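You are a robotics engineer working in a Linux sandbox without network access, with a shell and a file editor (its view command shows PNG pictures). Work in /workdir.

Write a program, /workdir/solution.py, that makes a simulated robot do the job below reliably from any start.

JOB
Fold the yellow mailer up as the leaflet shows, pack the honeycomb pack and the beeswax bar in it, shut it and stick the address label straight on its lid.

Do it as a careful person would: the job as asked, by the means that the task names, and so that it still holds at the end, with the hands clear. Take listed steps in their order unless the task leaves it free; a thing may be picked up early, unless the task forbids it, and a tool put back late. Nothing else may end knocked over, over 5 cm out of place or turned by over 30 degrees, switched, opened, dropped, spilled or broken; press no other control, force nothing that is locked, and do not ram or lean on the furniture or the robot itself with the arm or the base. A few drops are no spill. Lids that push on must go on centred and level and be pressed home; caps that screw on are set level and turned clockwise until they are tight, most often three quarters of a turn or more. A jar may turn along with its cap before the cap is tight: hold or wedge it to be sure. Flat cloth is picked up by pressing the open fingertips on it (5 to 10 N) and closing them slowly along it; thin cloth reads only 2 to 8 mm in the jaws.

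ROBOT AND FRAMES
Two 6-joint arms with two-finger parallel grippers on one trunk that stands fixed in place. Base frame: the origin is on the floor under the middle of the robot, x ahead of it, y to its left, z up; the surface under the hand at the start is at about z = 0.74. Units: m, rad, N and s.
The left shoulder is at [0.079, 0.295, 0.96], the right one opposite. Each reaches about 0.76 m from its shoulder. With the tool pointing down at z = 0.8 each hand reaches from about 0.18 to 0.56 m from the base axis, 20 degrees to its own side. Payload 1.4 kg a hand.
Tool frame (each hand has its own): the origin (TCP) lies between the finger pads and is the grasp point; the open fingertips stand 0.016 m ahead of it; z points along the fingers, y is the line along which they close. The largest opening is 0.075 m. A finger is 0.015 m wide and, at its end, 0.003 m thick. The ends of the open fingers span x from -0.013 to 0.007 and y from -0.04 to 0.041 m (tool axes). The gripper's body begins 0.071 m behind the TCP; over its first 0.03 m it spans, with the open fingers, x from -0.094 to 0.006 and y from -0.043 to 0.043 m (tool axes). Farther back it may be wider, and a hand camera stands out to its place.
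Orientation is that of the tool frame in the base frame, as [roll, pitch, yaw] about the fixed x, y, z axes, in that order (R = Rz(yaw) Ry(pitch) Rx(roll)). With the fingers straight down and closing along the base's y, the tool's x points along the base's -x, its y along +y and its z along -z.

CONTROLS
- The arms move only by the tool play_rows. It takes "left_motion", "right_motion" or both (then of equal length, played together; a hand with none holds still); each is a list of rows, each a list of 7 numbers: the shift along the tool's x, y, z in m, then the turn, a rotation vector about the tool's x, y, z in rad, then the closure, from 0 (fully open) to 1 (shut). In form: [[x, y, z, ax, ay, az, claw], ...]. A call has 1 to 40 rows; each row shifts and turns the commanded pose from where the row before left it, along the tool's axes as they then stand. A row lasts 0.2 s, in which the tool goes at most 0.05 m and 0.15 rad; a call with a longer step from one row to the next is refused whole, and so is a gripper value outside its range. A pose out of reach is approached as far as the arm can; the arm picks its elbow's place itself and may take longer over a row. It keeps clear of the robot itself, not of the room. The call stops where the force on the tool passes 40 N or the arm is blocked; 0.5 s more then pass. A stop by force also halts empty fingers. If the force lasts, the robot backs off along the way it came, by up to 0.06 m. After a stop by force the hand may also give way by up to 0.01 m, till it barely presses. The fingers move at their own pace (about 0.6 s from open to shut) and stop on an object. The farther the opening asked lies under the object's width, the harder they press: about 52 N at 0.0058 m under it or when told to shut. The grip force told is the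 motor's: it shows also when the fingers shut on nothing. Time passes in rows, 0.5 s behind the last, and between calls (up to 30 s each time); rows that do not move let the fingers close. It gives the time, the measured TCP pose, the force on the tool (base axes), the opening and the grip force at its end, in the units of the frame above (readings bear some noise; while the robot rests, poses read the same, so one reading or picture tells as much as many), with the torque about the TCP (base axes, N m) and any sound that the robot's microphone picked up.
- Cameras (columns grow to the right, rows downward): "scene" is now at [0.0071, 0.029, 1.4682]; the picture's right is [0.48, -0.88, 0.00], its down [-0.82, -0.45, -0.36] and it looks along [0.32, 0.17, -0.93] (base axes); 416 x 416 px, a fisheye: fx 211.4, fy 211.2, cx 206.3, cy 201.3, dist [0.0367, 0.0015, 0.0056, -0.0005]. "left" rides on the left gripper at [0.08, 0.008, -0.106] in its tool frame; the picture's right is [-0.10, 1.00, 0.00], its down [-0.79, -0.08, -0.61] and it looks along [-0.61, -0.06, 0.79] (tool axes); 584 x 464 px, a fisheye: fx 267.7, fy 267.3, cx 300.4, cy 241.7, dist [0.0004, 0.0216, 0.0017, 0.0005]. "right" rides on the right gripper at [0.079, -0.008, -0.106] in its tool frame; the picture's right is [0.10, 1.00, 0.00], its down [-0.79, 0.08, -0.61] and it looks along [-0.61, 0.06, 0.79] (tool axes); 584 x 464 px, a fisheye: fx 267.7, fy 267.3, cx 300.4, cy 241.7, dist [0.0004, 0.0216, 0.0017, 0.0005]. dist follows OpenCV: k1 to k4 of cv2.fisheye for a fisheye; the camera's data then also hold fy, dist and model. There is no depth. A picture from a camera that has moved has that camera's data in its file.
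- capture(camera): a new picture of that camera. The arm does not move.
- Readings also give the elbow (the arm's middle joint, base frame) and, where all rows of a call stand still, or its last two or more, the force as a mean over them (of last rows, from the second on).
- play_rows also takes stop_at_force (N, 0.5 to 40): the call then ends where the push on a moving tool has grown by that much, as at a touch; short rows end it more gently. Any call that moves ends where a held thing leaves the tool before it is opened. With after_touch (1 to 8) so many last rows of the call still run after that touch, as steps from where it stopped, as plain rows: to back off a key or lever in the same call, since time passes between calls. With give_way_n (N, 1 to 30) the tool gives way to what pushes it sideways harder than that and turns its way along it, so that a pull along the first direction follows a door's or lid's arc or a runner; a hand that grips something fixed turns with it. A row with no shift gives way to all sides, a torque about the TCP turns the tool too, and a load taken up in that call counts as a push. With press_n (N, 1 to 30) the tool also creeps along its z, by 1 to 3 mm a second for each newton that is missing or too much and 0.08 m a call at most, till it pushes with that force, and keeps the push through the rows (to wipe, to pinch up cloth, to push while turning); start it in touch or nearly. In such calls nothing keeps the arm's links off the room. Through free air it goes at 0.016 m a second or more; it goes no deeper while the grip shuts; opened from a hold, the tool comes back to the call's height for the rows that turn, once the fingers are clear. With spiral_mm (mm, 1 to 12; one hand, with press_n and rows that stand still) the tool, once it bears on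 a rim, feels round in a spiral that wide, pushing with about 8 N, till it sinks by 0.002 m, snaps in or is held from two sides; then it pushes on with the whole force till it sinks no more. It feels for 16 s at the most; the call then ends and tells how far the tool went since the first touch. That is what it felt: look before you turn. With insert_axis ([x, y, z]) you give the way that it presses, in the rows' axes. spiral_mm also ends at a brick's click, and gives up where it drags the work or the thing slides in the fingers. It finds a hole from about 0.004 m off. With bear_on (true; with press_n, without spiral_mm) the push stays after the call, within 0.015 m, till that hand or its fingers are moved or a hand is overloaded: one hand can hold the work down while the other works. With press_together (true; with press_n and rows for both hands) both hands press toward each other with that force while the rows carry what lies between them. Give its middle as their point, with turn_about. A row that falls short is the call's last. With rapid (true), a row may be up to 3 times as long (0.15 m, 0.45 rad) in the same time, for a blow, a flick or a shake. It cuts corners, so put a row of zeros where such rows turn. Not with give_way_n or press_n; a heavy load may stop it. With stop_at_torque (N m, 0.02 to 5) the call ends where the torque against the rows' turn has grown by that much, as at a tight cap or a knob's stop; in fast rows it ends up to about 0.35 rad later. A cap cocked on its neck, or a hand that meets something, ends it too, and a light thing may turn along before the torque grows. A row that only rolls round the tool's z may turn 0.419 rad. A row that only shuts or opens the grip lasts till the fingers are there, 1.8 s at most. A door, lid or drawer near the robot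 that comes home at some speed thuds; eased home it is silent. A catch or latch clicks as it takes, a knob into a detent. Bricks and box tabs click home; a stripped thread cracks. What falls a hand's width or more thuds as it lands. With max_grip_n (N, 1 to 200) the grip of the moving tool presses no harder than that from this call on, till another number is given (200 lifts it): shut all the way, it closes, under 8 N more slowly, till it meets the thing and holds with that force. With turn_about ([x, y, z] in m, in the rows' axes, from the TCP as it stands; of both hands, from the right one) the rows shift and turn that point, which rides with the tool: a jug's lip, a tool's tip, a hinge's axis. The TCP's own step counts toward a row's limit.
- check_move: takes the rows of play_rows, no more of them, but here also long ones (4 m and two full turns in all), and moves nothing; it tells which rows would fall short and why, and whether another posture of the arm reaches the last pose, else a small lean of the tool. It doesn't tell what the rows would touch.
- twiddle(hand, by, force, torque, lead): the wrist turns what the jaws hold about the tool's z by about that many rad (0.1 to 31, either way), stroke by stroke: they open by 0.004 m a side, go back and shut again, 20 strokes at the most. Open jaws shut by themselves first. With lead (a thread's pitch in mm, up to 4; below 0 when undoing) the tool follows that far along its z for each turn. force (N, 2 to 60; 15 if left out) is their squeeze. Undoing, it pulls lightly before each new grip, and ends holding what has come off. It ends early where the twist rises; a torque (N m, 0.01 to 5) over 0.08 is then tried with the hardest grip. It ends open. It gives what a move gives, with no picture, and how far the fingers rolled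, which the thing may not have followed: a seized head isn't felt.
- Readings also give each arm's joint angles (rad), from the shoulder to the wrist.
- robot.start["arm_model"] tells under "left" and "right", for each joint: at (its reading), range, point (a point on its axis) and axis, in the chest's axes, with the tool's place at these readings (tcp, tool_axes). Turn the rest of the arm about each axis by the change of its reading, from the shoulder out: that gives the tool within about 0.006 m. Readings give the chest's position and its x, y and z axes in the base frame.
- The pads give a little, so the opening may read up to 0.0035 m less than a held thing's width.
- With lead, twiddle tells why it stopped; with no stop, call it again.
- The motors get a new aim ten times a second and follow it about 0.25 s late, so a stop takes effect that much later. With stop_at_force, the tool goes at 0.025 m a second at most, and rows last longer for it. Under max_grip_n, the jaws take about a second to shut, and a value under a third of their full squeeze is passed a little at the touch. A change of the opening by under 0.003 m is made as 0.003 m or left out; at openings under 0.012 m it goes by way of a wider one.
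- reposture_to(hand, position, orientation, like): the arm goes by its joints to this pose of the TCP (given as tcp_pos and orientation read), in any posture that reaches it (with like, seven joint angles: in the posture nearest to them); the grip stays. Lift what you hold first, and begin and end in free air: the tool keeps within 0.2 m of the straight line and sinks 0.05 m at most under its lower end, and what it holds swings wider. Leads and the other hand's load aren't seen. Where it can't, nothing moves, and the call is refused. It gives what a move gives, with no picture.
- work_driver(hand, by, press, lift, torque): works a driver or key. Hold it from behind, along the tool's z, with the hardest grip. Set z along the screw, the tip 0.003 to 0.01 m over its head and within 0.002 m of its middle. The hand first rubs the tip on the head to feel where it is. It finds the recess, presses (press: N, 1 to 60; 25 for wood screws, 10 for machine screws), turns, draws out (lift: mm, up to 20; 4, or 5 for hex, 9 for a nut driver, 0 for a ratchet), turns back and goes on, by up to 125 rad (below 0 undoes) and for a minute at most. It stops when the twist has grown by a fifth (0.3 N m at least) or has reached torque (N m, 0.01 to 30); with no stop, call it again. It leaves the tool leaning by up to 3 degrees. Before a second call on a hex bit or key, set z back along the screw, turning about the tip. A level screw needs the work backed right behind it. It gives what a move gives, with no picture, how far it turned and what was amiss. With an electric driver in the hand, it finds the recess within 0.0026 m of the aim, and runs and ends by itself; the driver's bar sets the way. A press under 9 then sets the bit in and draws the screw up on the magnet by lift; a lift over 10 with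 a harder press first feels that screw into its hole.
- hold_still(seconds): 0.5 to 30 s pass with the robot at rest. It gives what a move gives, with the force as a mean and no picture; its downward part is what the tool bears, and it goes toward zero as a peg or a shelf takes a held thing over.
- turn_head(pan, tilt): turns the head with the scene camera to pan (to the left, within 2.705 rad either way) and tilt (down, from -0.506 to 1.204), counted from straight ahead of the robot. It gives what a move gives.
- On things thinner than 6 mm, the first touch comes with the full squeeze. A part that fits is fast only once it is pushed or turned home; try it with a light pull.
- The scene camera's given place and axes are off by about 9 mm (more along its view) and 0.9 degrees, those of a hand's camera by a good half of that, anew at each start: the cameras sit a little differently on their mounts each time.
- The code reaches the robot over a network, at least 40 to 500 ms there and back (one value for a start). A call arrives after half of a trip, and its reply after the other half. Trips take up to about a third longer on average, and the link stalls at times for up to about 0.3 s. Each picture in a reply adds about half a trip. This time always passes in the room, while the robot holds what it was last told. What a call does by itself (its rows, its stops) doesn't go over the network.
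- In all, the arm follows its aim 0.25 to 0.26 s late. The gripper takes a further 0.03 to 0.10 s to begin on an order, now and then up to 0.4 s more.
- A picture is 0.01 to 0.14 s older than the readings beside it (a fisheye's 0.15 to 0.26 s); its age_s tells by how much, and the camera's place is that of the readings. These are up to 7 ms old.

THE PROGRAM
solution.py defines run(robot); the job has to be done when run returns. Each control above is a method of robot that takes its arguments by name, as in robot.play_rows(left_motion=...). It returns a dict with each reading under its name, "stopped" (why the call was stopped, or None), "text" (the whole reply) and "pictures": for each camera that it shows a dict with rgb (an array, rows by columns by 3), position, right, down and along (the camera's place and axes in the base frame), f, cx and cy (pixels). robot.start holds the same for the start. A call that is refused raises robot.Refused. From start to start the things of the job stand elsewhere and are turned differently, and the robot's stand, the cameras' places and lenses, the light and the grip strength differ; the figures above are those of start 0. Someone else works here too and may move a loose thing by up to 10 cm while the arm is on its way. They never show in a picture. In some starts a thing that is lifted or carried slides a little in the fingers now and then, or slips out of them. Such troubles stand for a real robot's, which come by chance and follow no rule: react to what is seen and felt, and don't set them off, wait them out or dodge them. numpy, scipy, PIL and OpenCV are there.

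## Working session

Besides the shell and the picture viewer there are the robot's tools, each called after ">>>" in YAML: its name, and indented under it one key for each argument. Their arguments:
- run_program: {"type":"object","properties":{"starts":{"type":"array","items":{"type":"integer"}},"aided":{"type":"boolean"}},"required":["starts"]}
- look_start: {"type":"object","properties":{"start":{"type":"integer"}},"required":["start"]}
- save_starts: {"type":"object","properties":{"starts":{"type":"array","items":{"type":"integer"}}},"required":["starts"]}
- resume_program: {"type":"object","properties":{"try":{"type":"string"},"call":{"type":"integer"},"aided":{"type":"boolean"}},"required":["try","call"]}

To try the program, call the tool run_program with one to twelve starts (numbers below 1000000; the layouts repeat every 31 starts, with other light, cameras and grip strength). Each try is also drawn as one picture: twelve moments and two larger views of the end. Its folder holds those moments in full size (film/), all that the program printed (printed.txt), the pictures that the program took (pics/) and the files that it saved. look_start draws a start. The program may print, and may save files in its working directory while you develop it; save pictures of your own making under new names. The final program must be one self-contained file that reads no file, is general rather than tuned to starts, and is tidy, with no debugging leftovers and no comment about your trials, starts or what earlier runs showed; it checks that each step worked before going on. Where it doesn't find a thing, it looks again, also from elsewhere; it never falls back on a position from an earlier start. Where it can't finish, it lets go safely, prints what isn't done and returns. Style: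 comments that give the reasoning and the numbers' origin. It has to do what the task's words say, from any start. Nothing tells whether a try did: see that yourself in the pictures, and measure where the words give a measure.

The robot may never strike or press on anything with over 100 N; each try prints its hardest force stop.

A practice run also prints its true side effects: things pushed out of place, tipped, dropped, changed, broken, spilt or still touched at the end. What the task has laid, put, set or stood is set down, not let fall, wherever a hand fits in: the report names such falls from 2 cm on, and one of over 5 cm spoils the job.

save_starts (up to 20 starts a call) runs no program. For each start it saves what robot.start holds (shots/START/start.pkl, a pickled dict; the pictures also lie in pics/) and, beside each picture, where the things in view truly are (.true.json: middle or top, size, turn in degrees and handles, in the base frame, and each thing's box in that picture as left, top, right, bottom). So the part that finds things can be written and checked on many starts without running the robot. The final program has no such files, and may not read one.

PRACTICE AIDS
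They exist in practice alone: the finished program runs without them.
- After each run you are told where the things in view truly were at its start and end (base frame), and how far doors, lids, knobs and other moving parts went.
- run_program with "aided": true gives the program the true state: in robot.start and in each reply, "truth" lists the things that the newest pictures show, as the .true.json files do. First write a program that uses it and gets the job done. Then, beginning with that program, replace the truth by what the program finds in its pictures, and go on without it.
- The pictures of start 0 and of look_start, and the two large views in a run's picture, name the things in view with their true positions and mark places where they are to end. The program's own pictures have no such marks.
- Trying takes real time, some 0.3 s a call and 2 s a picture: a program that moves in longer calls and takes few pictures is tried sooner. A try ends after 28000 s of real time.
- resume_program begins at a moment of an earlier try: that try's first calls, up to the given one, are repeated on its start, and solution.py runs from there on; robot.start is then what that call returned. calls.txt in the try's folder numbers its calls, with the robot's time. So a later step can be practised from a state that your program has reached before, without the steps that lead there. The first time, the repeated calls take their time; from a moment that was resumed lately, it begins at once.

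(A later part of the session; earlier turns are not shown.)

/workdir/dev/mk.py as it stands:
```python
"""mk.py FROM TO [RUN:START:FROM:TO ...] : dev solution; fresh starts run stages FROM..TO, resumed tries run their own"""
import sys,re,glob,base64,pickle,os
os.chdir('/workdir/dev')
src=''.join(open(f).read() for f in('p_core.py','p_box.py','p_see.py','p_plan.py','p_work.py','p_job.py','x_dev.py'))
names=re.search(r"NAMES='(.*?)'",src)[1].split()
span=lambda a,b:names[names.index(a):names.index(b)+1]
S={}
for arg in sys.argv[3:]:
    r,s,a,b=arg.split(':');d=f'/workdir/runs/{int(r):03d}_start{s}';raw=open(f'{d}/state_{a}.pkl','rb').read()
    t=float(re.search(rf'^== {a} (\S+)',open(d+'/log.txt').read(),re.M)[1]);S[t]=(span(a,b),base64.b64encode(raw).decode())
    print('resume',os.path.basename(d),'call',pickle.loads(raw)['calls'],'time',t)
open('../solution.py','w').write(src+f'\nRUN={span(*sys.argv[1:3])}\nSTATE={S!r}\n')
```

```bash
cd /workdir/dev; ls; wc -l p_*.py x_dev.py mk.py
```

```text
alldry.sh
base0.py
cal0.py
cal1.py
dry.py
dry2.py
dry3.py
dry4.py
e.py
e_label_exp.py
e_main.py
e_stages.py
e_survey.py
fit0.py
kfit.py
kfit2.py
last.sh
lg.sh
lib.py
mk.py
mk.sh
old
p_box.py
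p_core.py
p_job.py
p_plan.py
p_run.py
p_see.py
p_work.py
sm.sh
stubs.py
t_back.py
t_body.py
t_cal.py
t_crack.py
t_crack2.py
t_edge.py
t_front.py
t_gap.py
t_gap2.py
t_held.py
t_held2.py
t_hold.py
t_in.py
t_in2.py
t_in3.py
t_in4.py
t_label.py
t_label2.py
t_lay.py
t_lies.py
t_peel.py
t_pitch.py
t_plan.py
t_reach.py
t_recurl.py
t_roll.py
t_roll2.py
t_roll3.py
t_roll4.py
t_station.py
t_white.py
t_wing.py
util.py
v.png
view.py
x_dev.py
   112 p_box.py
   337 p_core.py
   961 p_job.py
    96 p_plan.py
    13 p_run.py
   242 p_see.py
   339 p_work.py
   154 x_dev.py
    12 mk.py
  2266 total
```

```bash
cd /workdir/dev; cat p_job.py | sed -n 1,420p
```

```text
# Card creeps under load: in this many seconds a fold that is held has set as far as it will.
SETTLE = 7.0
# friction of card on the table
SLIDING = 0.5


def sprung(angle):
    """Where a crease comes to rest after a fold to this angle. A right angle thus takes a fold of about 160 degrees."""
    return max(0.6 * (angle - 13), 0)


def chain(side, *angles):
    """The angles of a side's three creases."""
    return {f"{side} {name}": angle for name, angle in zip(("outer", "top", "inner"), angles)}


# a side that is locked, one that has been rolled but has sprung open, and one that lies flat
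LOCKED, LOOSE, FLAT = (90, 90, 90), (52, 42, 66), (0, 0, 0)
# How a side is curled up: x and z of the inner fingertip, the hand's lean, its opening and its push. The tip lifts the edge and goes up
# the outer wall. Over the top the jaws open, so that it rides down the inner wall while the outer finger keeps the outer wall upright.
CURL = [(205, 19, 35, 0, 2), (194, 34, 35, 0, 2), (178, 47, 35, 0, 2), (150, 66, 38, 0), (120, 77, 40, 15), (98, 78, 40, 35),
        (79, 73, 32, 58), (64, 62, 18, 70), (60, 50, 6, 70), (60, 40, 0, 58), (60, 31, 0, 43), (61, 24, 0, 39), (73, 15, 0, 27)]
# A side that has sprung open is taken from above. The outer finger sets the outer wall upright before the inner one comes down.
RECURL = [(75, 83, 45, 75), (62, 70, 43, 57, 3), (60, 52, 22, 47, 1.5), (60, 40, 8, 44)]


class Job(Worker):
    """The steps of the job. Places on the mailer are in its own axes, in mm."""

    def __init__(self, robot):
        super().__init__(robot)
        self.stations, self.route = {}, None
        # the farthest that the lid and the tuck flap have been folded
        self.most = {"lid": 0, "tuck": 0}
        # where the right hand tries for the middle of the right wall's rim, the likeliest place first
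        self.rims = [94.5, 98.5, 90.5, 102.5, 86.5]

    def steps(self):
        """The ears are folded while the walls beside them leave room for a hand; the order is otherwise the leaflet's."""
        step = lambda action, *args, states=(): partial(self.attempt, partial(action, *args), *states)
        fold = lambda panel, *action: step(*action, states=[{panel: angle} for angle in (90, 45, 20, 0)])
        failures = [{"back": back, **chain("left", *side)} for back, side in ((46, LOOSE), (46, FLAT), (20, FLAT), (0, FLAT))]
        return [("find the things", self.survey),
                ("slide the blank into reach", self.prepare),
                ("fold the right back ear", fold("right back ear", self.back_ear, "right")),
                ("fold the front wall", fold("front", self.front)),
                ("fold the left front ear", fold("left front ear", self.front_ear, "left")),
                ("fold the left back ear", fold("left back ear", self.back_ear, "left")),
                ("fold the right front ear", fold("right front ear", self.front_ear, "right")),
                ("raise the back wall and lock the left side", partial(self.lock, self.left_wall, {"back": 90, **chain("left", *LOCKED)}, *failures)),
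                ("lock the right side", partial(self.lock, self.right_wall, *[chain("right", *side) for side in (LOCKED, LOOSE, FLAT)])),
                ("press the sides home", step(self.seat)),
                ("pack the goods", self.pack),
                ("fold the wings", self.wings),
                ("fold the tuck flap", step(self.tuck)),
                ("shut the lid", step(self.close)),
                ("turn the box for the label", self.turn_box),
                ("stick the label on", self.label)]

    def attempt(self, action, *states):
        """Do a step, look at the outcome, and try again if need be. states: how the card is to stand, and how else it may."""
        for _ in range(4):
            try:
                action()
                trouble = None
            except Upset as upset:
                trouble = upset
            self.look(*states)
            if states[0].items() <= self.box.angles.items() if states else trouble is None:
                return
            print("RETRY", trouble, states and {name: self.box.angles[name] for name in states[0]})  # dev
        raise Unfinished(trouble or "the card springs back")

    def lock(self, action, *states):
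        """Only the clicks of its two tabs tell a side that is locked from one that merely stands."""
        clicks = self.rig.clicks
        for _ in range(3):
            self.attempt(action, *states)
            if self.rig.clicks >= clicks + 2:
                return
        print("A side stands, but its tabs were not heard to click.")

    # ---- making room

    def survey(self):
        for hand in HANDS:
            self.rig.anchor(hand)
        self.rig.robot.turn_head(pan=0, tilt=1.2)
        self.calibrate(8)
        view = self.look()
        for name in THINGS:
            self.find(name, view)
        self.table = table = Table(view, [self.box, *self.things.values()])
        fixed, loose = [self.things["feeder"], self.things["label"]], [self.things[name] for name in GOODS]
        # both hands reach all folds with the mailer 0.39 to 0.44 m ahead; the left hand does most at the lid
        flat = table.station(FLAT_WORK, fixed, loose, (0.4, 0), (0.03, 0.08))
        self.stations = {"flat": flat, "roll": table.station(ROLL_WORK, fixed, [], (flat.x, flat.y), (0.03, 0.05)),
                         "lid": table.station(LID_WORK, fixed, [], (0.39, 0.07), (0.02, 0.02))}
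        self.route = Route(table, fixed, loose, flat)
        self.planned(view)  # dev

    def prepare(self):
        """The errors of the readings change with the posture, so they are measured once more where the work is done."""
        self.attempt(partial(self.bring, 0.008, 2.5))
        self.calibrate(6)

    def asides(self, name, used):
        """Places for one of the goods, best first, clear of the others and of some cells (used: the distance from them). Most kinds
        of grip reach it 0.31 to 0.43 m from the left shoulder and at least 0.36 m ahead, with its length pointing at that shoulder."""
        thing, shoulder = self.things[name], self.arms["left"].point[0, :2]
        room = np.minimum.reduce([used - 0.07, self.table.clearance(self.besides(name)) - 0.08, self.table.inside - 0.065, np.zeros_like(used)])
        reach = np.maximum(np.abs(np.linalg.norm(RASTER - shoulder, axis=2) - 0.37) - 0.06, 0)
        cost = 20 * (reach - 2 * room) + 6 * np.maximum(0.36 - RASTER[..., 0], 0) + np.linalg.norm(RASTER - [thing.x, thing.y], axis=2)
        for _ in range(16):
            place = RASTER.reshape(-1, 2)[cost.argmin()]
            yield Thing(*place, np.degrees(np.arctan2(*(place - shoulder)[::-1])), thing.size)
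            cost[np.linalg.norm(RASTER - place, axis=2) < 0.03] = np.inf

    def clear_way(self):
        """Goods that lie where the blank or the hands have to go are set down farther out."""
        used = [body for box in self.route.poses(self.box) for body in box.bodies()]
        used += [placed(work, box) for work, box in zip((FLAT_WORK[len(BLANK):], ROLL_WORK, LID_WORK), self.stations.values())]
        used = distance(fill(used))
        for name in sorted(GOODS, key=lambda name: -self.things[name].y):
            clear = lambda thing: look_up(used, thing.points()).min() > 0.012
            if not clear(self.things[name]):
                goal = next(self.asides(name, used))
                self.shift(name, lambda: goal, lambda thing: clear(thing) or near(thing, goal, 0.015, 180))

    def bring(self, metres=0.025, degrees=6):
        """Slide the blank to its station, stroke by stroke, unless it lies that near it."""
        for _ in range(14):
            self.clear_way()
            if near(self.box, self.stations["flat"], metres, degrees):
                return
            poses = self.route.poses(self.box)
            # the rest of the way in equal strokes of up to 60 degrees or 18 cm
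            strokes = np.ceil((len(poses) - 1) / 6)
            self.drag(poses[:int(np.ceil((len(poses) - 1) / strokes)) + 1])
            self.look()
            # a close hit leaves the most room, but is not worth more than a few strokes
            if len(poses) == 2:
                metres, degrees = min(metres * 1.5, 0.025), min(degrees * 1.5, 6)
        raise Unfinished("the blank could not be slid into place")

    def drag(self, poses, force=8.0):
        """Slide the blank through some poses. One hand's fingertips cannot turn it, so both hands press, far apart."""
        tracks = np.array([placed(self.box.spots(), box) for box in poses])
        free = self.table.clearance([self.things["feeder"], self.things["label"]])
        spare = np.minimum(look_up(self.table.inside, tracks).min(0) - 0.02, look_up(free, tracks).min(0) - 0.09)
        cost = {}
        for hand, arm in self.arms.items():
            # an upright hand works from 0.27 to 0.46 m from its shoulder; farther out it has to lean
            reach = np.linalg.norm((tracks - arm.point[0])[..., :2], axis=2)
            short = np.minimum.reduce([spare, reach.min(0) - 0.27, tracks[..., 0].min(0) - 0.28, spare * 0])
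            cost[hand] = np.maximum(reach.max(0) - 0.46, 0) ** 2 * 8 - 10 * short
        between = (tracks[:, :, None, 1] - tracks[:, None, :, 1]).min(0)
        score = np.minimum(between, 0.22) - 0.1 * between - cost["left"][:, None] - cost["right"]
        paths = {}
        for hand, spot in zip(HANDS, np.unravel_index(np.argmax(score), score.shape)):
            room, turns = self.room(hand, beside=[]), [tool(SIGN[hand] * Y, -X, 15, pitch) for pitch in range(0, 51, 3)]
            paths[hand] = [room.best((Aim(p, R, 1, corner(R)) for R in turns), lambda aim: [aim, aim.but(UP * 0.02)]) for p in tracks[:, spot]]
        for hand in HANDS:
            self.travel(hand, paths[hand][0].but(UP * 0.02))
        if self.moved():
            return
        self.rig.move({hand: [path[0].but(-UP * 0.002), path[0].but(push=-UP * force)] for hand, path in paths.items()}, step=0.01)

        def pull(a, b):
            # The soft arms would trail by a centimetre or two, so friction is fed forward. Not all of it, though:
            # to fall short is mended by going on, while to overshoot would start a swing to and fro.
            way = (b.p - a.p) / max(np.linalg.norm(b.p - a.p), 0.002)
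            return b.but(push=(0.7 * SLIDING * way - UP) * force)

        self.rig.move({hand: [pull(a, b) for a, b in zip(path, path[1:])] for hand, path in paths.items()}, step=0.012, rest=1)
        self.box = goal = poses[-1]
        self.show("dragged", *HANDS)  # dev
        # the card creeps under the fingertips and falls a tenth behind; on the last stroke the hands go on by what is missing
        ends = {hand: path[-1] for hand, path in paths.items()}
        for metres, degrees in ((0.03, 12), (0.018, 7), (0.012, 5)) if near(goal, self.stations["flat"], 0.001, 0.1) else ():
            # if the miss is large or does not shrink, the fingertips are slipping, and a new stroke does better
            if not self.glance(self.eyes.view()) or near(self.box, goal, 0.004, 1.2) or not near(self.box, goal, metres, degrees):
                break
            farther = {hand: aim.but(p=goal.p(*self.box.local(aim.p))) for hand, aim in ends.items()}
            if any(self.arms[hand].posture(aim) is None for hand, aim in farther.items()):
                break
            self.rig.move({hand: [pull(ends[hand], aim)] for hand, aim in farther.items()}, step=0.008, rest=1)
            self.box, ends = goal, farther
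        self.rig.move({hand: [aim.but(push=-UP * force), aim, aim.but(UP * 0.03)] for hand, aim in ends.items()})

    # ---- folds that begin flat on the table

    def hold(self, hand, spots, work, folds=()):
        """Pin the card to the table at one of some spots, leaning so as to leave room for the other hand's aims (work)
        and for the card on its way (folds). 18 N give the card a hold of 9 N on the table."""
        poses = self.pressing(hand, [self.box.p(*spot, CARD) for spot in spots])
        # a later spot in the list counts as 8 degrees more of lean
        ranked = sorted(((np.degrees(np.arccos(-aim.R[2, 2])) + 8 * k, aim) for aims in poses for k, aim in enumerate(aims)), key=lambda pair: pair[0])
        aim = self.room(hand, folds, work).best([aim for _, aim in ranked], lambda aim: [aim, aim.but(UP * 0.02)])
        print("hold", self.box.local(aim.p), aim.R[:, 2], aim.R[:, 0])  # dev
        self.travel(hand, aim.but(UP * 0.02))
        self.confirm()
        self.press(hand, aim, 18)
        # a leaning fingertip takes the card along by some millimetres as it comes to bear
        self.glance(self.eyes.view())

    def against(self, hand, *path, **options):
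        """Push along the table while the hand that holds the card pushes back as hard, so that the card stays put."""
        other = self.arms[OTHER[hand]].aim
        back = [other.but(push=np.r_[-aim.push[:2], other.push[2]]) for aim in path]
        self.rig.move({hand: path, OTHER[hand]: back}, **options)

    def swing(self, hand, name, hinge, camera, least, marks):
        """Gives aims for the outer finger of the half open hand along an arc about a crease that lies on the table. They push
        toward the crease (push) and round it (drive). The hand is pitched just enough to reach the arc's marks."""

        def arc(pitch, angle, radius, push=0.0, lean=10, opening=30, drive=0.0):
            out = self.box.R @ [*PANELS[name][2], 0]
            R = tool(-out, self.box.R @ camera, lean, pitch)
            c, s = np.cos(np.radians(angle)), np.sin(np.radians(angle))
            along, normal = out * c + UP * s, out * s - UP * c
            p = self.box.p(*hinge, CARD / 2) + (along * radius + normal * CARD / 2) / 1000
            return Aim(p, R, claw(opening), fingertip(R, out, opening), -along * push - normal * drive)

        return partial(arc, self.room(hand, beside=[], but=[name]).best(range(least, 51, 3), lambda pitch: [arc(pitch, *mark) for mark in marks]))

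    def crack(self, hand, arc, length, top, push):
        """A flat panel leaves no gap for a finger. Its edge is lifted by friction, which sets the crease by about 10 degrees.
        Gives the table's height as the finger has felt it."""
        arm, start = self.arms[hand], arc(0, length + 8)
        self.travel(hand, start.but(UP * 0.025))
        for deep in (0.0035, 0.005, 0.0065):
            self.rig.go(hand, start.but(UP * 0.02), start.but(UP * 0.012), step=0.006)
            level = self.touch(hand, start)
            # the finger stays on the table while the push grows, or it would ride over the edge
            self.against(hand, start.but(level - UP * deep), *[arc(0, length - 1, push).but(level - UP * deep * part) for part in (1, 0.85, 0.7, 0.55)])
            self.show("pushed", hand, OTHER[hand])  # dev
            self.against(hand, arc(0, length - 1, push).but(level),
                         *[arc(a, length - 1, push).but(level + UP * (0.001 + a / 12000)) for a in np.linspace(5, top, 7)])
            self.show("cracked", hand)  # dev
            # with no edge to bear on, the push carries the finger on sideways, by 2.5 mm or more for each newton
            level_push = arm.aim.push * [1, 1, 0]
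            slipped = (arm.where() - arm.aim.p) @ level_push > 0.0014 * level_push @ level_push
            self.against(hand, arc(top, length + 7).but(level), arc(top / 2, length + 9).but(level))
            if not slipped:
                break
        return level

    def over_fold(self, hand, name, arc, radius, angle, drive=0, force=None):
        """The finger, once under a panel, takes it over the top and lets it come back. If it is to bear down with some
        force at the end, each newton that is missing there stands for 1.2 degrees that are missing."""
        path = [arc(a, radius, 0, np.clip(32 - a / 5, 10, 20), 30, drive) for a in np.linspace(60, angle, 9)]
        self.against(hand, arc(48, radius - 1, 1, 20, 30, drive), *path, step=0.012)
        self.show("folded", hand)  # dev
        if force and self.arms[hand].force[2] < force:
            self.against(hand, arc(angle + min(1.2 * (force - self.arms[hand].force[2]), 9), radius, 0, 10, 30, drive), rest=1)
            self.show("farther", hand)  # dev
        self.rig.wait(SETTLE)
        self.against(hand, *[arc(a, radius + 2) for a in np.linspace(angle - 10, 70, 5)], step=0.02)
        self.rig.go(hand, self.arms[hand].aim.but(UP * 0.03))
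        self.box.angles[name] = 90

    def back_ear(self, side):
        self.bring()
        s, name, length, radius, angle = SIGN[side], side + " back ear", 53.8, 42, 157
        marks = [(0, length + 7, 0, 20), (45, radius, 0, 20), (90, radius), (130, radius), (angle, radius)]
        arc, level = self.swing(side, name, (s * 94.7, 82), -Y, 10, marks), np.zeros(3)
        self.hold(OTHER[side], [(-s * 55, 25), (-s * 70, 30)], [arc(*mark) for mark in marks], [{name: a} for a in np.linspace(0, angle, 16)])
        if self.box.angles[name] == 0:
            # an upright blade meets the edge with its whole end, which grips best
            level = self.crack(side, self.swing(side, name, (s * 94.7, 82), -Y, 0, [(0, length + 9), (42, length)]), length, 42, 9)
        else:
            self.travel(side, arc(0, length + 12, 0, 20).but(UP * 0.03))
        self.rig.go(side, arc(0, length + 5, 0, 20).but(level + UP * 0.002), step=0.008, rest=1)
        self.against(side, *[arc(a, length - 4 - a / 4, 3.5, 20).but(level + UP * 0.002) for a in range(0, 37, 6)], step=0.01)
        self.show("raised", side)  # dev
        self.over_fold(side, name, arc, radius, angle)

    def crack_side(self, side):
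        """The finger takes the inner wall's edge between its two tabs. A push of over 9 N would buckle the innermost crease
        first; that would then take all of the roll, and the tabs would stay short of the floor."""
        s, marks = SIGN[side], [(0, 70), (60, 61)]
        if self.box.angles[side + " top"] == 0:
            arc = self.swing(side, side + " inner", (s * 157, -7), -Y, 0, marks)
            self.hold(OTHER[side], [(-s * 20, 0), (-s * 40, 0)], [arc(*mark) for mark in marks])
            self.crack(side, arc, 61, 60, 8.6)
            self.rig.go(side, self.arms[side].aim.but(UP * 0.02))
            self.box.angles[side + " top"] = 10
            self.show("let", side)  # dev
            self.look()

    def on_ear(self, side, back, pitch, opening):
        """The hand astride a back ear that is folded in, with the back wall at some angle."""
        name = side + " back ear"
        p = self.box.on(name, (SIGN[side] * 130.7, 93, 0), {"back": back, name: 90})[0]
        return Aim(p, self.box.R @ tool(X, -Y, 0, pitch), claw(opening))

    def least_pitch(self, side):
        return self.room(side, beside=[], but=PANELS).best(range(0, 31, 3), lambda pitch: [self.on_ear(side, self.box.angles["back"], pitch, 30)])

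    def crack_front(self):
        """The front wall's crease is too stiff for a lift by friction. So the left hand pins the wall to the table,
        and the right hand swings all the rest of the blank up by an ear."""
        pitch, angle = self.least_pitch("right"), 42
        hinge, turn = lambda: self.box.p(0, -59, CARD / 2), lambda a: rot(self.box.R @ X * np.radians(a))
        tipped = lambda *angles: [self.on_ear("right", 0, pitch, 0).turned(hinge(), turn(a)) for a in np.linspace(*angles)]
        self.hold("left", [(-15, -81)], tipped(0, angle, 3), [(placed(FACES["floor"], self.box) - hinge()) @ turn(angle + 5).T + hinge()])
        self.pinch("right", self.on_ear("right", 0, pitch, 30))
        pin = self.arms["left"].aim.but(push=np.zeros(3))
        self.rig.go("right", *tipped(0, angle, 13), step=0.012, rest=12)
        self.show("tipped", "left", "right")  # dev
        # the pin goes before the blank is laid back, or the crease would be bent flat again
        self.rig.go("right", *tipped(angle, 20, 4), step=0.02)
        self.rig.go("left", pin, pin.but(UP * 0.035))
        self.rig.go("right", *tipped(20, 0, 4), step=0.015)
        self.box.angles["front"] = 20
        self.let_go("right")
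        self.look()

    def front(self):
        self.bring()
        if self.box.angles["front"] == 0:
            self.crack_front()
            self.bring()
        radius, angle = 45.5, 152
        marks = [(0, 64, 0, 25, 50), (0, radius, 0, 25, 50), (45, radius, 0, 20), (90, radius), (130, radius), (angle, radius)]
        arc = self.swing("left", "front", (-62, -59), -X, 18, marks)
        self.hold("right", [(40, 22), (60, 22)], [arc(*mark) for mark in marks], [{"front": a} for a in np.linspace(0, angle, 16)])
        self.travel("left", arc(*marks[0]).but(UP * 0.029))
        self.rig.go("left", arc(*marks[0]).but(UP * 0.004), step=0.01)
        self.against("left", arc(0, radius + 2, 1, 25, 50).but(UP * 0.004), step=0.008)
        self.against("left", *[arc(a, radius, 3, 25 - a / 8, 50 - a / 2, min(a / 5, 3)).but(UP * 0.003) for a in range(0, 37, 6)], step=0.01)
        self.show("raised", "left")  # dev
        # The crease yields at about 180 N mm, which is 4 N at the finger. Near the end the ears meet the floor, and 16 N take the
        # wall to 142 degrees; it then rests at 85. With less, the ears would stand too high for the sides to be rolled over them.
        self.over_fold("left", "front", arc, radius, angle, 4, 16)

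    def front_ear(self, side):
        """The ear stands in the air, so the hand pinches it and turns it with the wrist. The wall is held a little short
        of upright, which keeps the ear's lower edge off the floor."""
        self.bring()
        s, name, last = SIGN[side], side + " front ear", 156

        def aim(angle, opening=0):
            p, R = self.box.on(name, (s * 130.7, -96, 0), {"front": 87, name: angle})
            x, z = R[:, 0] * -s, R[:, 1]
            return Aim(p, np.c_[x, cross(z, x), z], claw(opening))

        # the wrist's range may not reach back to the ear's angle; the closing jaws then turn the ear the first bit
        now = self.box.angles[name] - 3
        astride = lambda angle: aim(angle, 45).but(p=aim(now).p)
        first = self.room(side, beside=[], but=[name, "front"]).best(np.arange(now, now + 43, 3), lambda angle: [astride(angle)])
        work = [astride(first)] + [aim(angle, 15) for angle in np.linspace(30, last, 13)]
        self.hold(OTHER[side], [(-s * 40, 22), (-s * 60, 22)], work, [{name: 45}, {name: 90}])
        self.pinch(side, astride(first), shut=aim(first))
        for angles in ((first, 90), (90, last)):
            self.rig.go(side, *[aim(angle) for angle in np.linspace(*angles, 7)], step=0.01, turn=0.14)
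            self.show("ear", side)  # dev
            self.check_pinch(side)
            self.box.angles[name] = sprung(angles[1])
        self.rig.wait(SETTLE)
        self.rig.go(side, *[aim(angle) for angle in np.linspace(last, 90, 6)], step=0.015, turn=0.14)
        self.box.angles[name] = 90
        self.let_go(side, 0.03)

    # ---- the side walls

    def raise_back(self):
        """A pinch is rigid and the wrist tilts only so far, so the hands take turns at the ears. The right one ends holding."""
        box, rest = self.box, 90 - self.box.angles["back"]
        turns = 1 if rest < 52 - self.least_pitch("right") else max(2, int(np.ceil(rest / (52 - max(map(self.least_pitch, HANDS))))))
        turn, side = rest / turns, HANDS[turns % 2]
        # the blade's sloping edge must stay off the lid
        first = max(47 - turn, *map(self.least_pitch, HANDS[-turns:]))
        for _ in range(turns):
            back = box.angles["back"]
            self.pinch(side, self.on_ear(side, back, first, 30))
            self.stow(OTHER[side])
            self.rig.go(side, *[self.on_ear(side, back + b, first + b, 0).but(push=-UP * 5) for b in np.linspace(0, turn, 9)], step=0.012)
            box.angles["back"] = back + turn
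            self.show("up", side)  # dev
            self.check_pinch(side)
            side = OTHER[side]
        # An ear may slide in the fingers. A wall that stays short would hold the ears too high for the side to be rolled over them.
        if self.glance(self.eyes.view()) and self.seeming["back"] < 87:
            hinge, aim = self.box.p(0, 59, CARD / 2), self.arms["right"].aim
            # after 11 degrees more, the hand's body would be down at the table
            more = np.radians(np.linspace(0, min(90 - self.seeming["back"], 11), 4))
            self.rig.go("right", *[aim.turned(hinge, rot(self.box.R @ X * b)) for b in more], step=0.008)
            self.show("topped", "right")  # dev

    def roll(self, side):
        """Curl a side's three panels up and over the ears, and squeeze them till the tabs click into the floor's slots."""
        s, arm, holder, clicks = SIGN[side], self.arms[side], self.arms[OTHER[side]], self.rig.clicks
        # the other hand, which pinches the far side, presses the box down and twists so as to press this side down too
        self.rig.go(OTHER[side], holder.aim.but(R=rot(self.box.R @ Y * s * 0.06) @ holder.aim.R, push=-UP * 10), rest=1)
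        self.show("bear", OTHER[side])  # dev
        self.glance(self.eyes.view())
        held, inward = holder.where(), self.box.R @ (-s * X)

        def aim(x, z, lean, opening, push=0):
            # the box goes along with the soft hand that holds it; its first 3 mm spring back at once
            drift = (holder.where() - held) * [1, 1, 0]
            drift *= 1.3 * max(1 - 0.003 / (np.linalg.norm(drift) + 1e-9), 0)
            R = self.box.R @ tool(-s * X, -Y, lean, 30)
            return Aim(self.box.p(s * x, -14, z) + drift, R, claw(opening), fingertip(R, inward, opening), inward * push)

        if self.box.angles[side + " outer"]:
            self.travel(side, aim(110, 118, 45, 75))
            parts = [RECURL[:2], RECURL[2:] + CURL[10:]]
        else:
            self.travel(side, aim(232, 34, 35, 0))
            self.rig.go(side, aim(229, 14, 35, 0), step=0.008)
            # the edge stands only 6 to 10 mm high, so the fingertips skim the table; their lowest corner is 1.7 mm under the aim
            level = self.touch(side, aim(229, 1.7, 35, 0))
            self.rig.go(side, aim(228, 3, 35, 0).but(level), aim(212, 3, 35, 0, 2).but(level), step=0.008)
            self.show("under", side)  # dev
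            parts = [CURL[:3], CURL[3:7], CURL[7:]]
```

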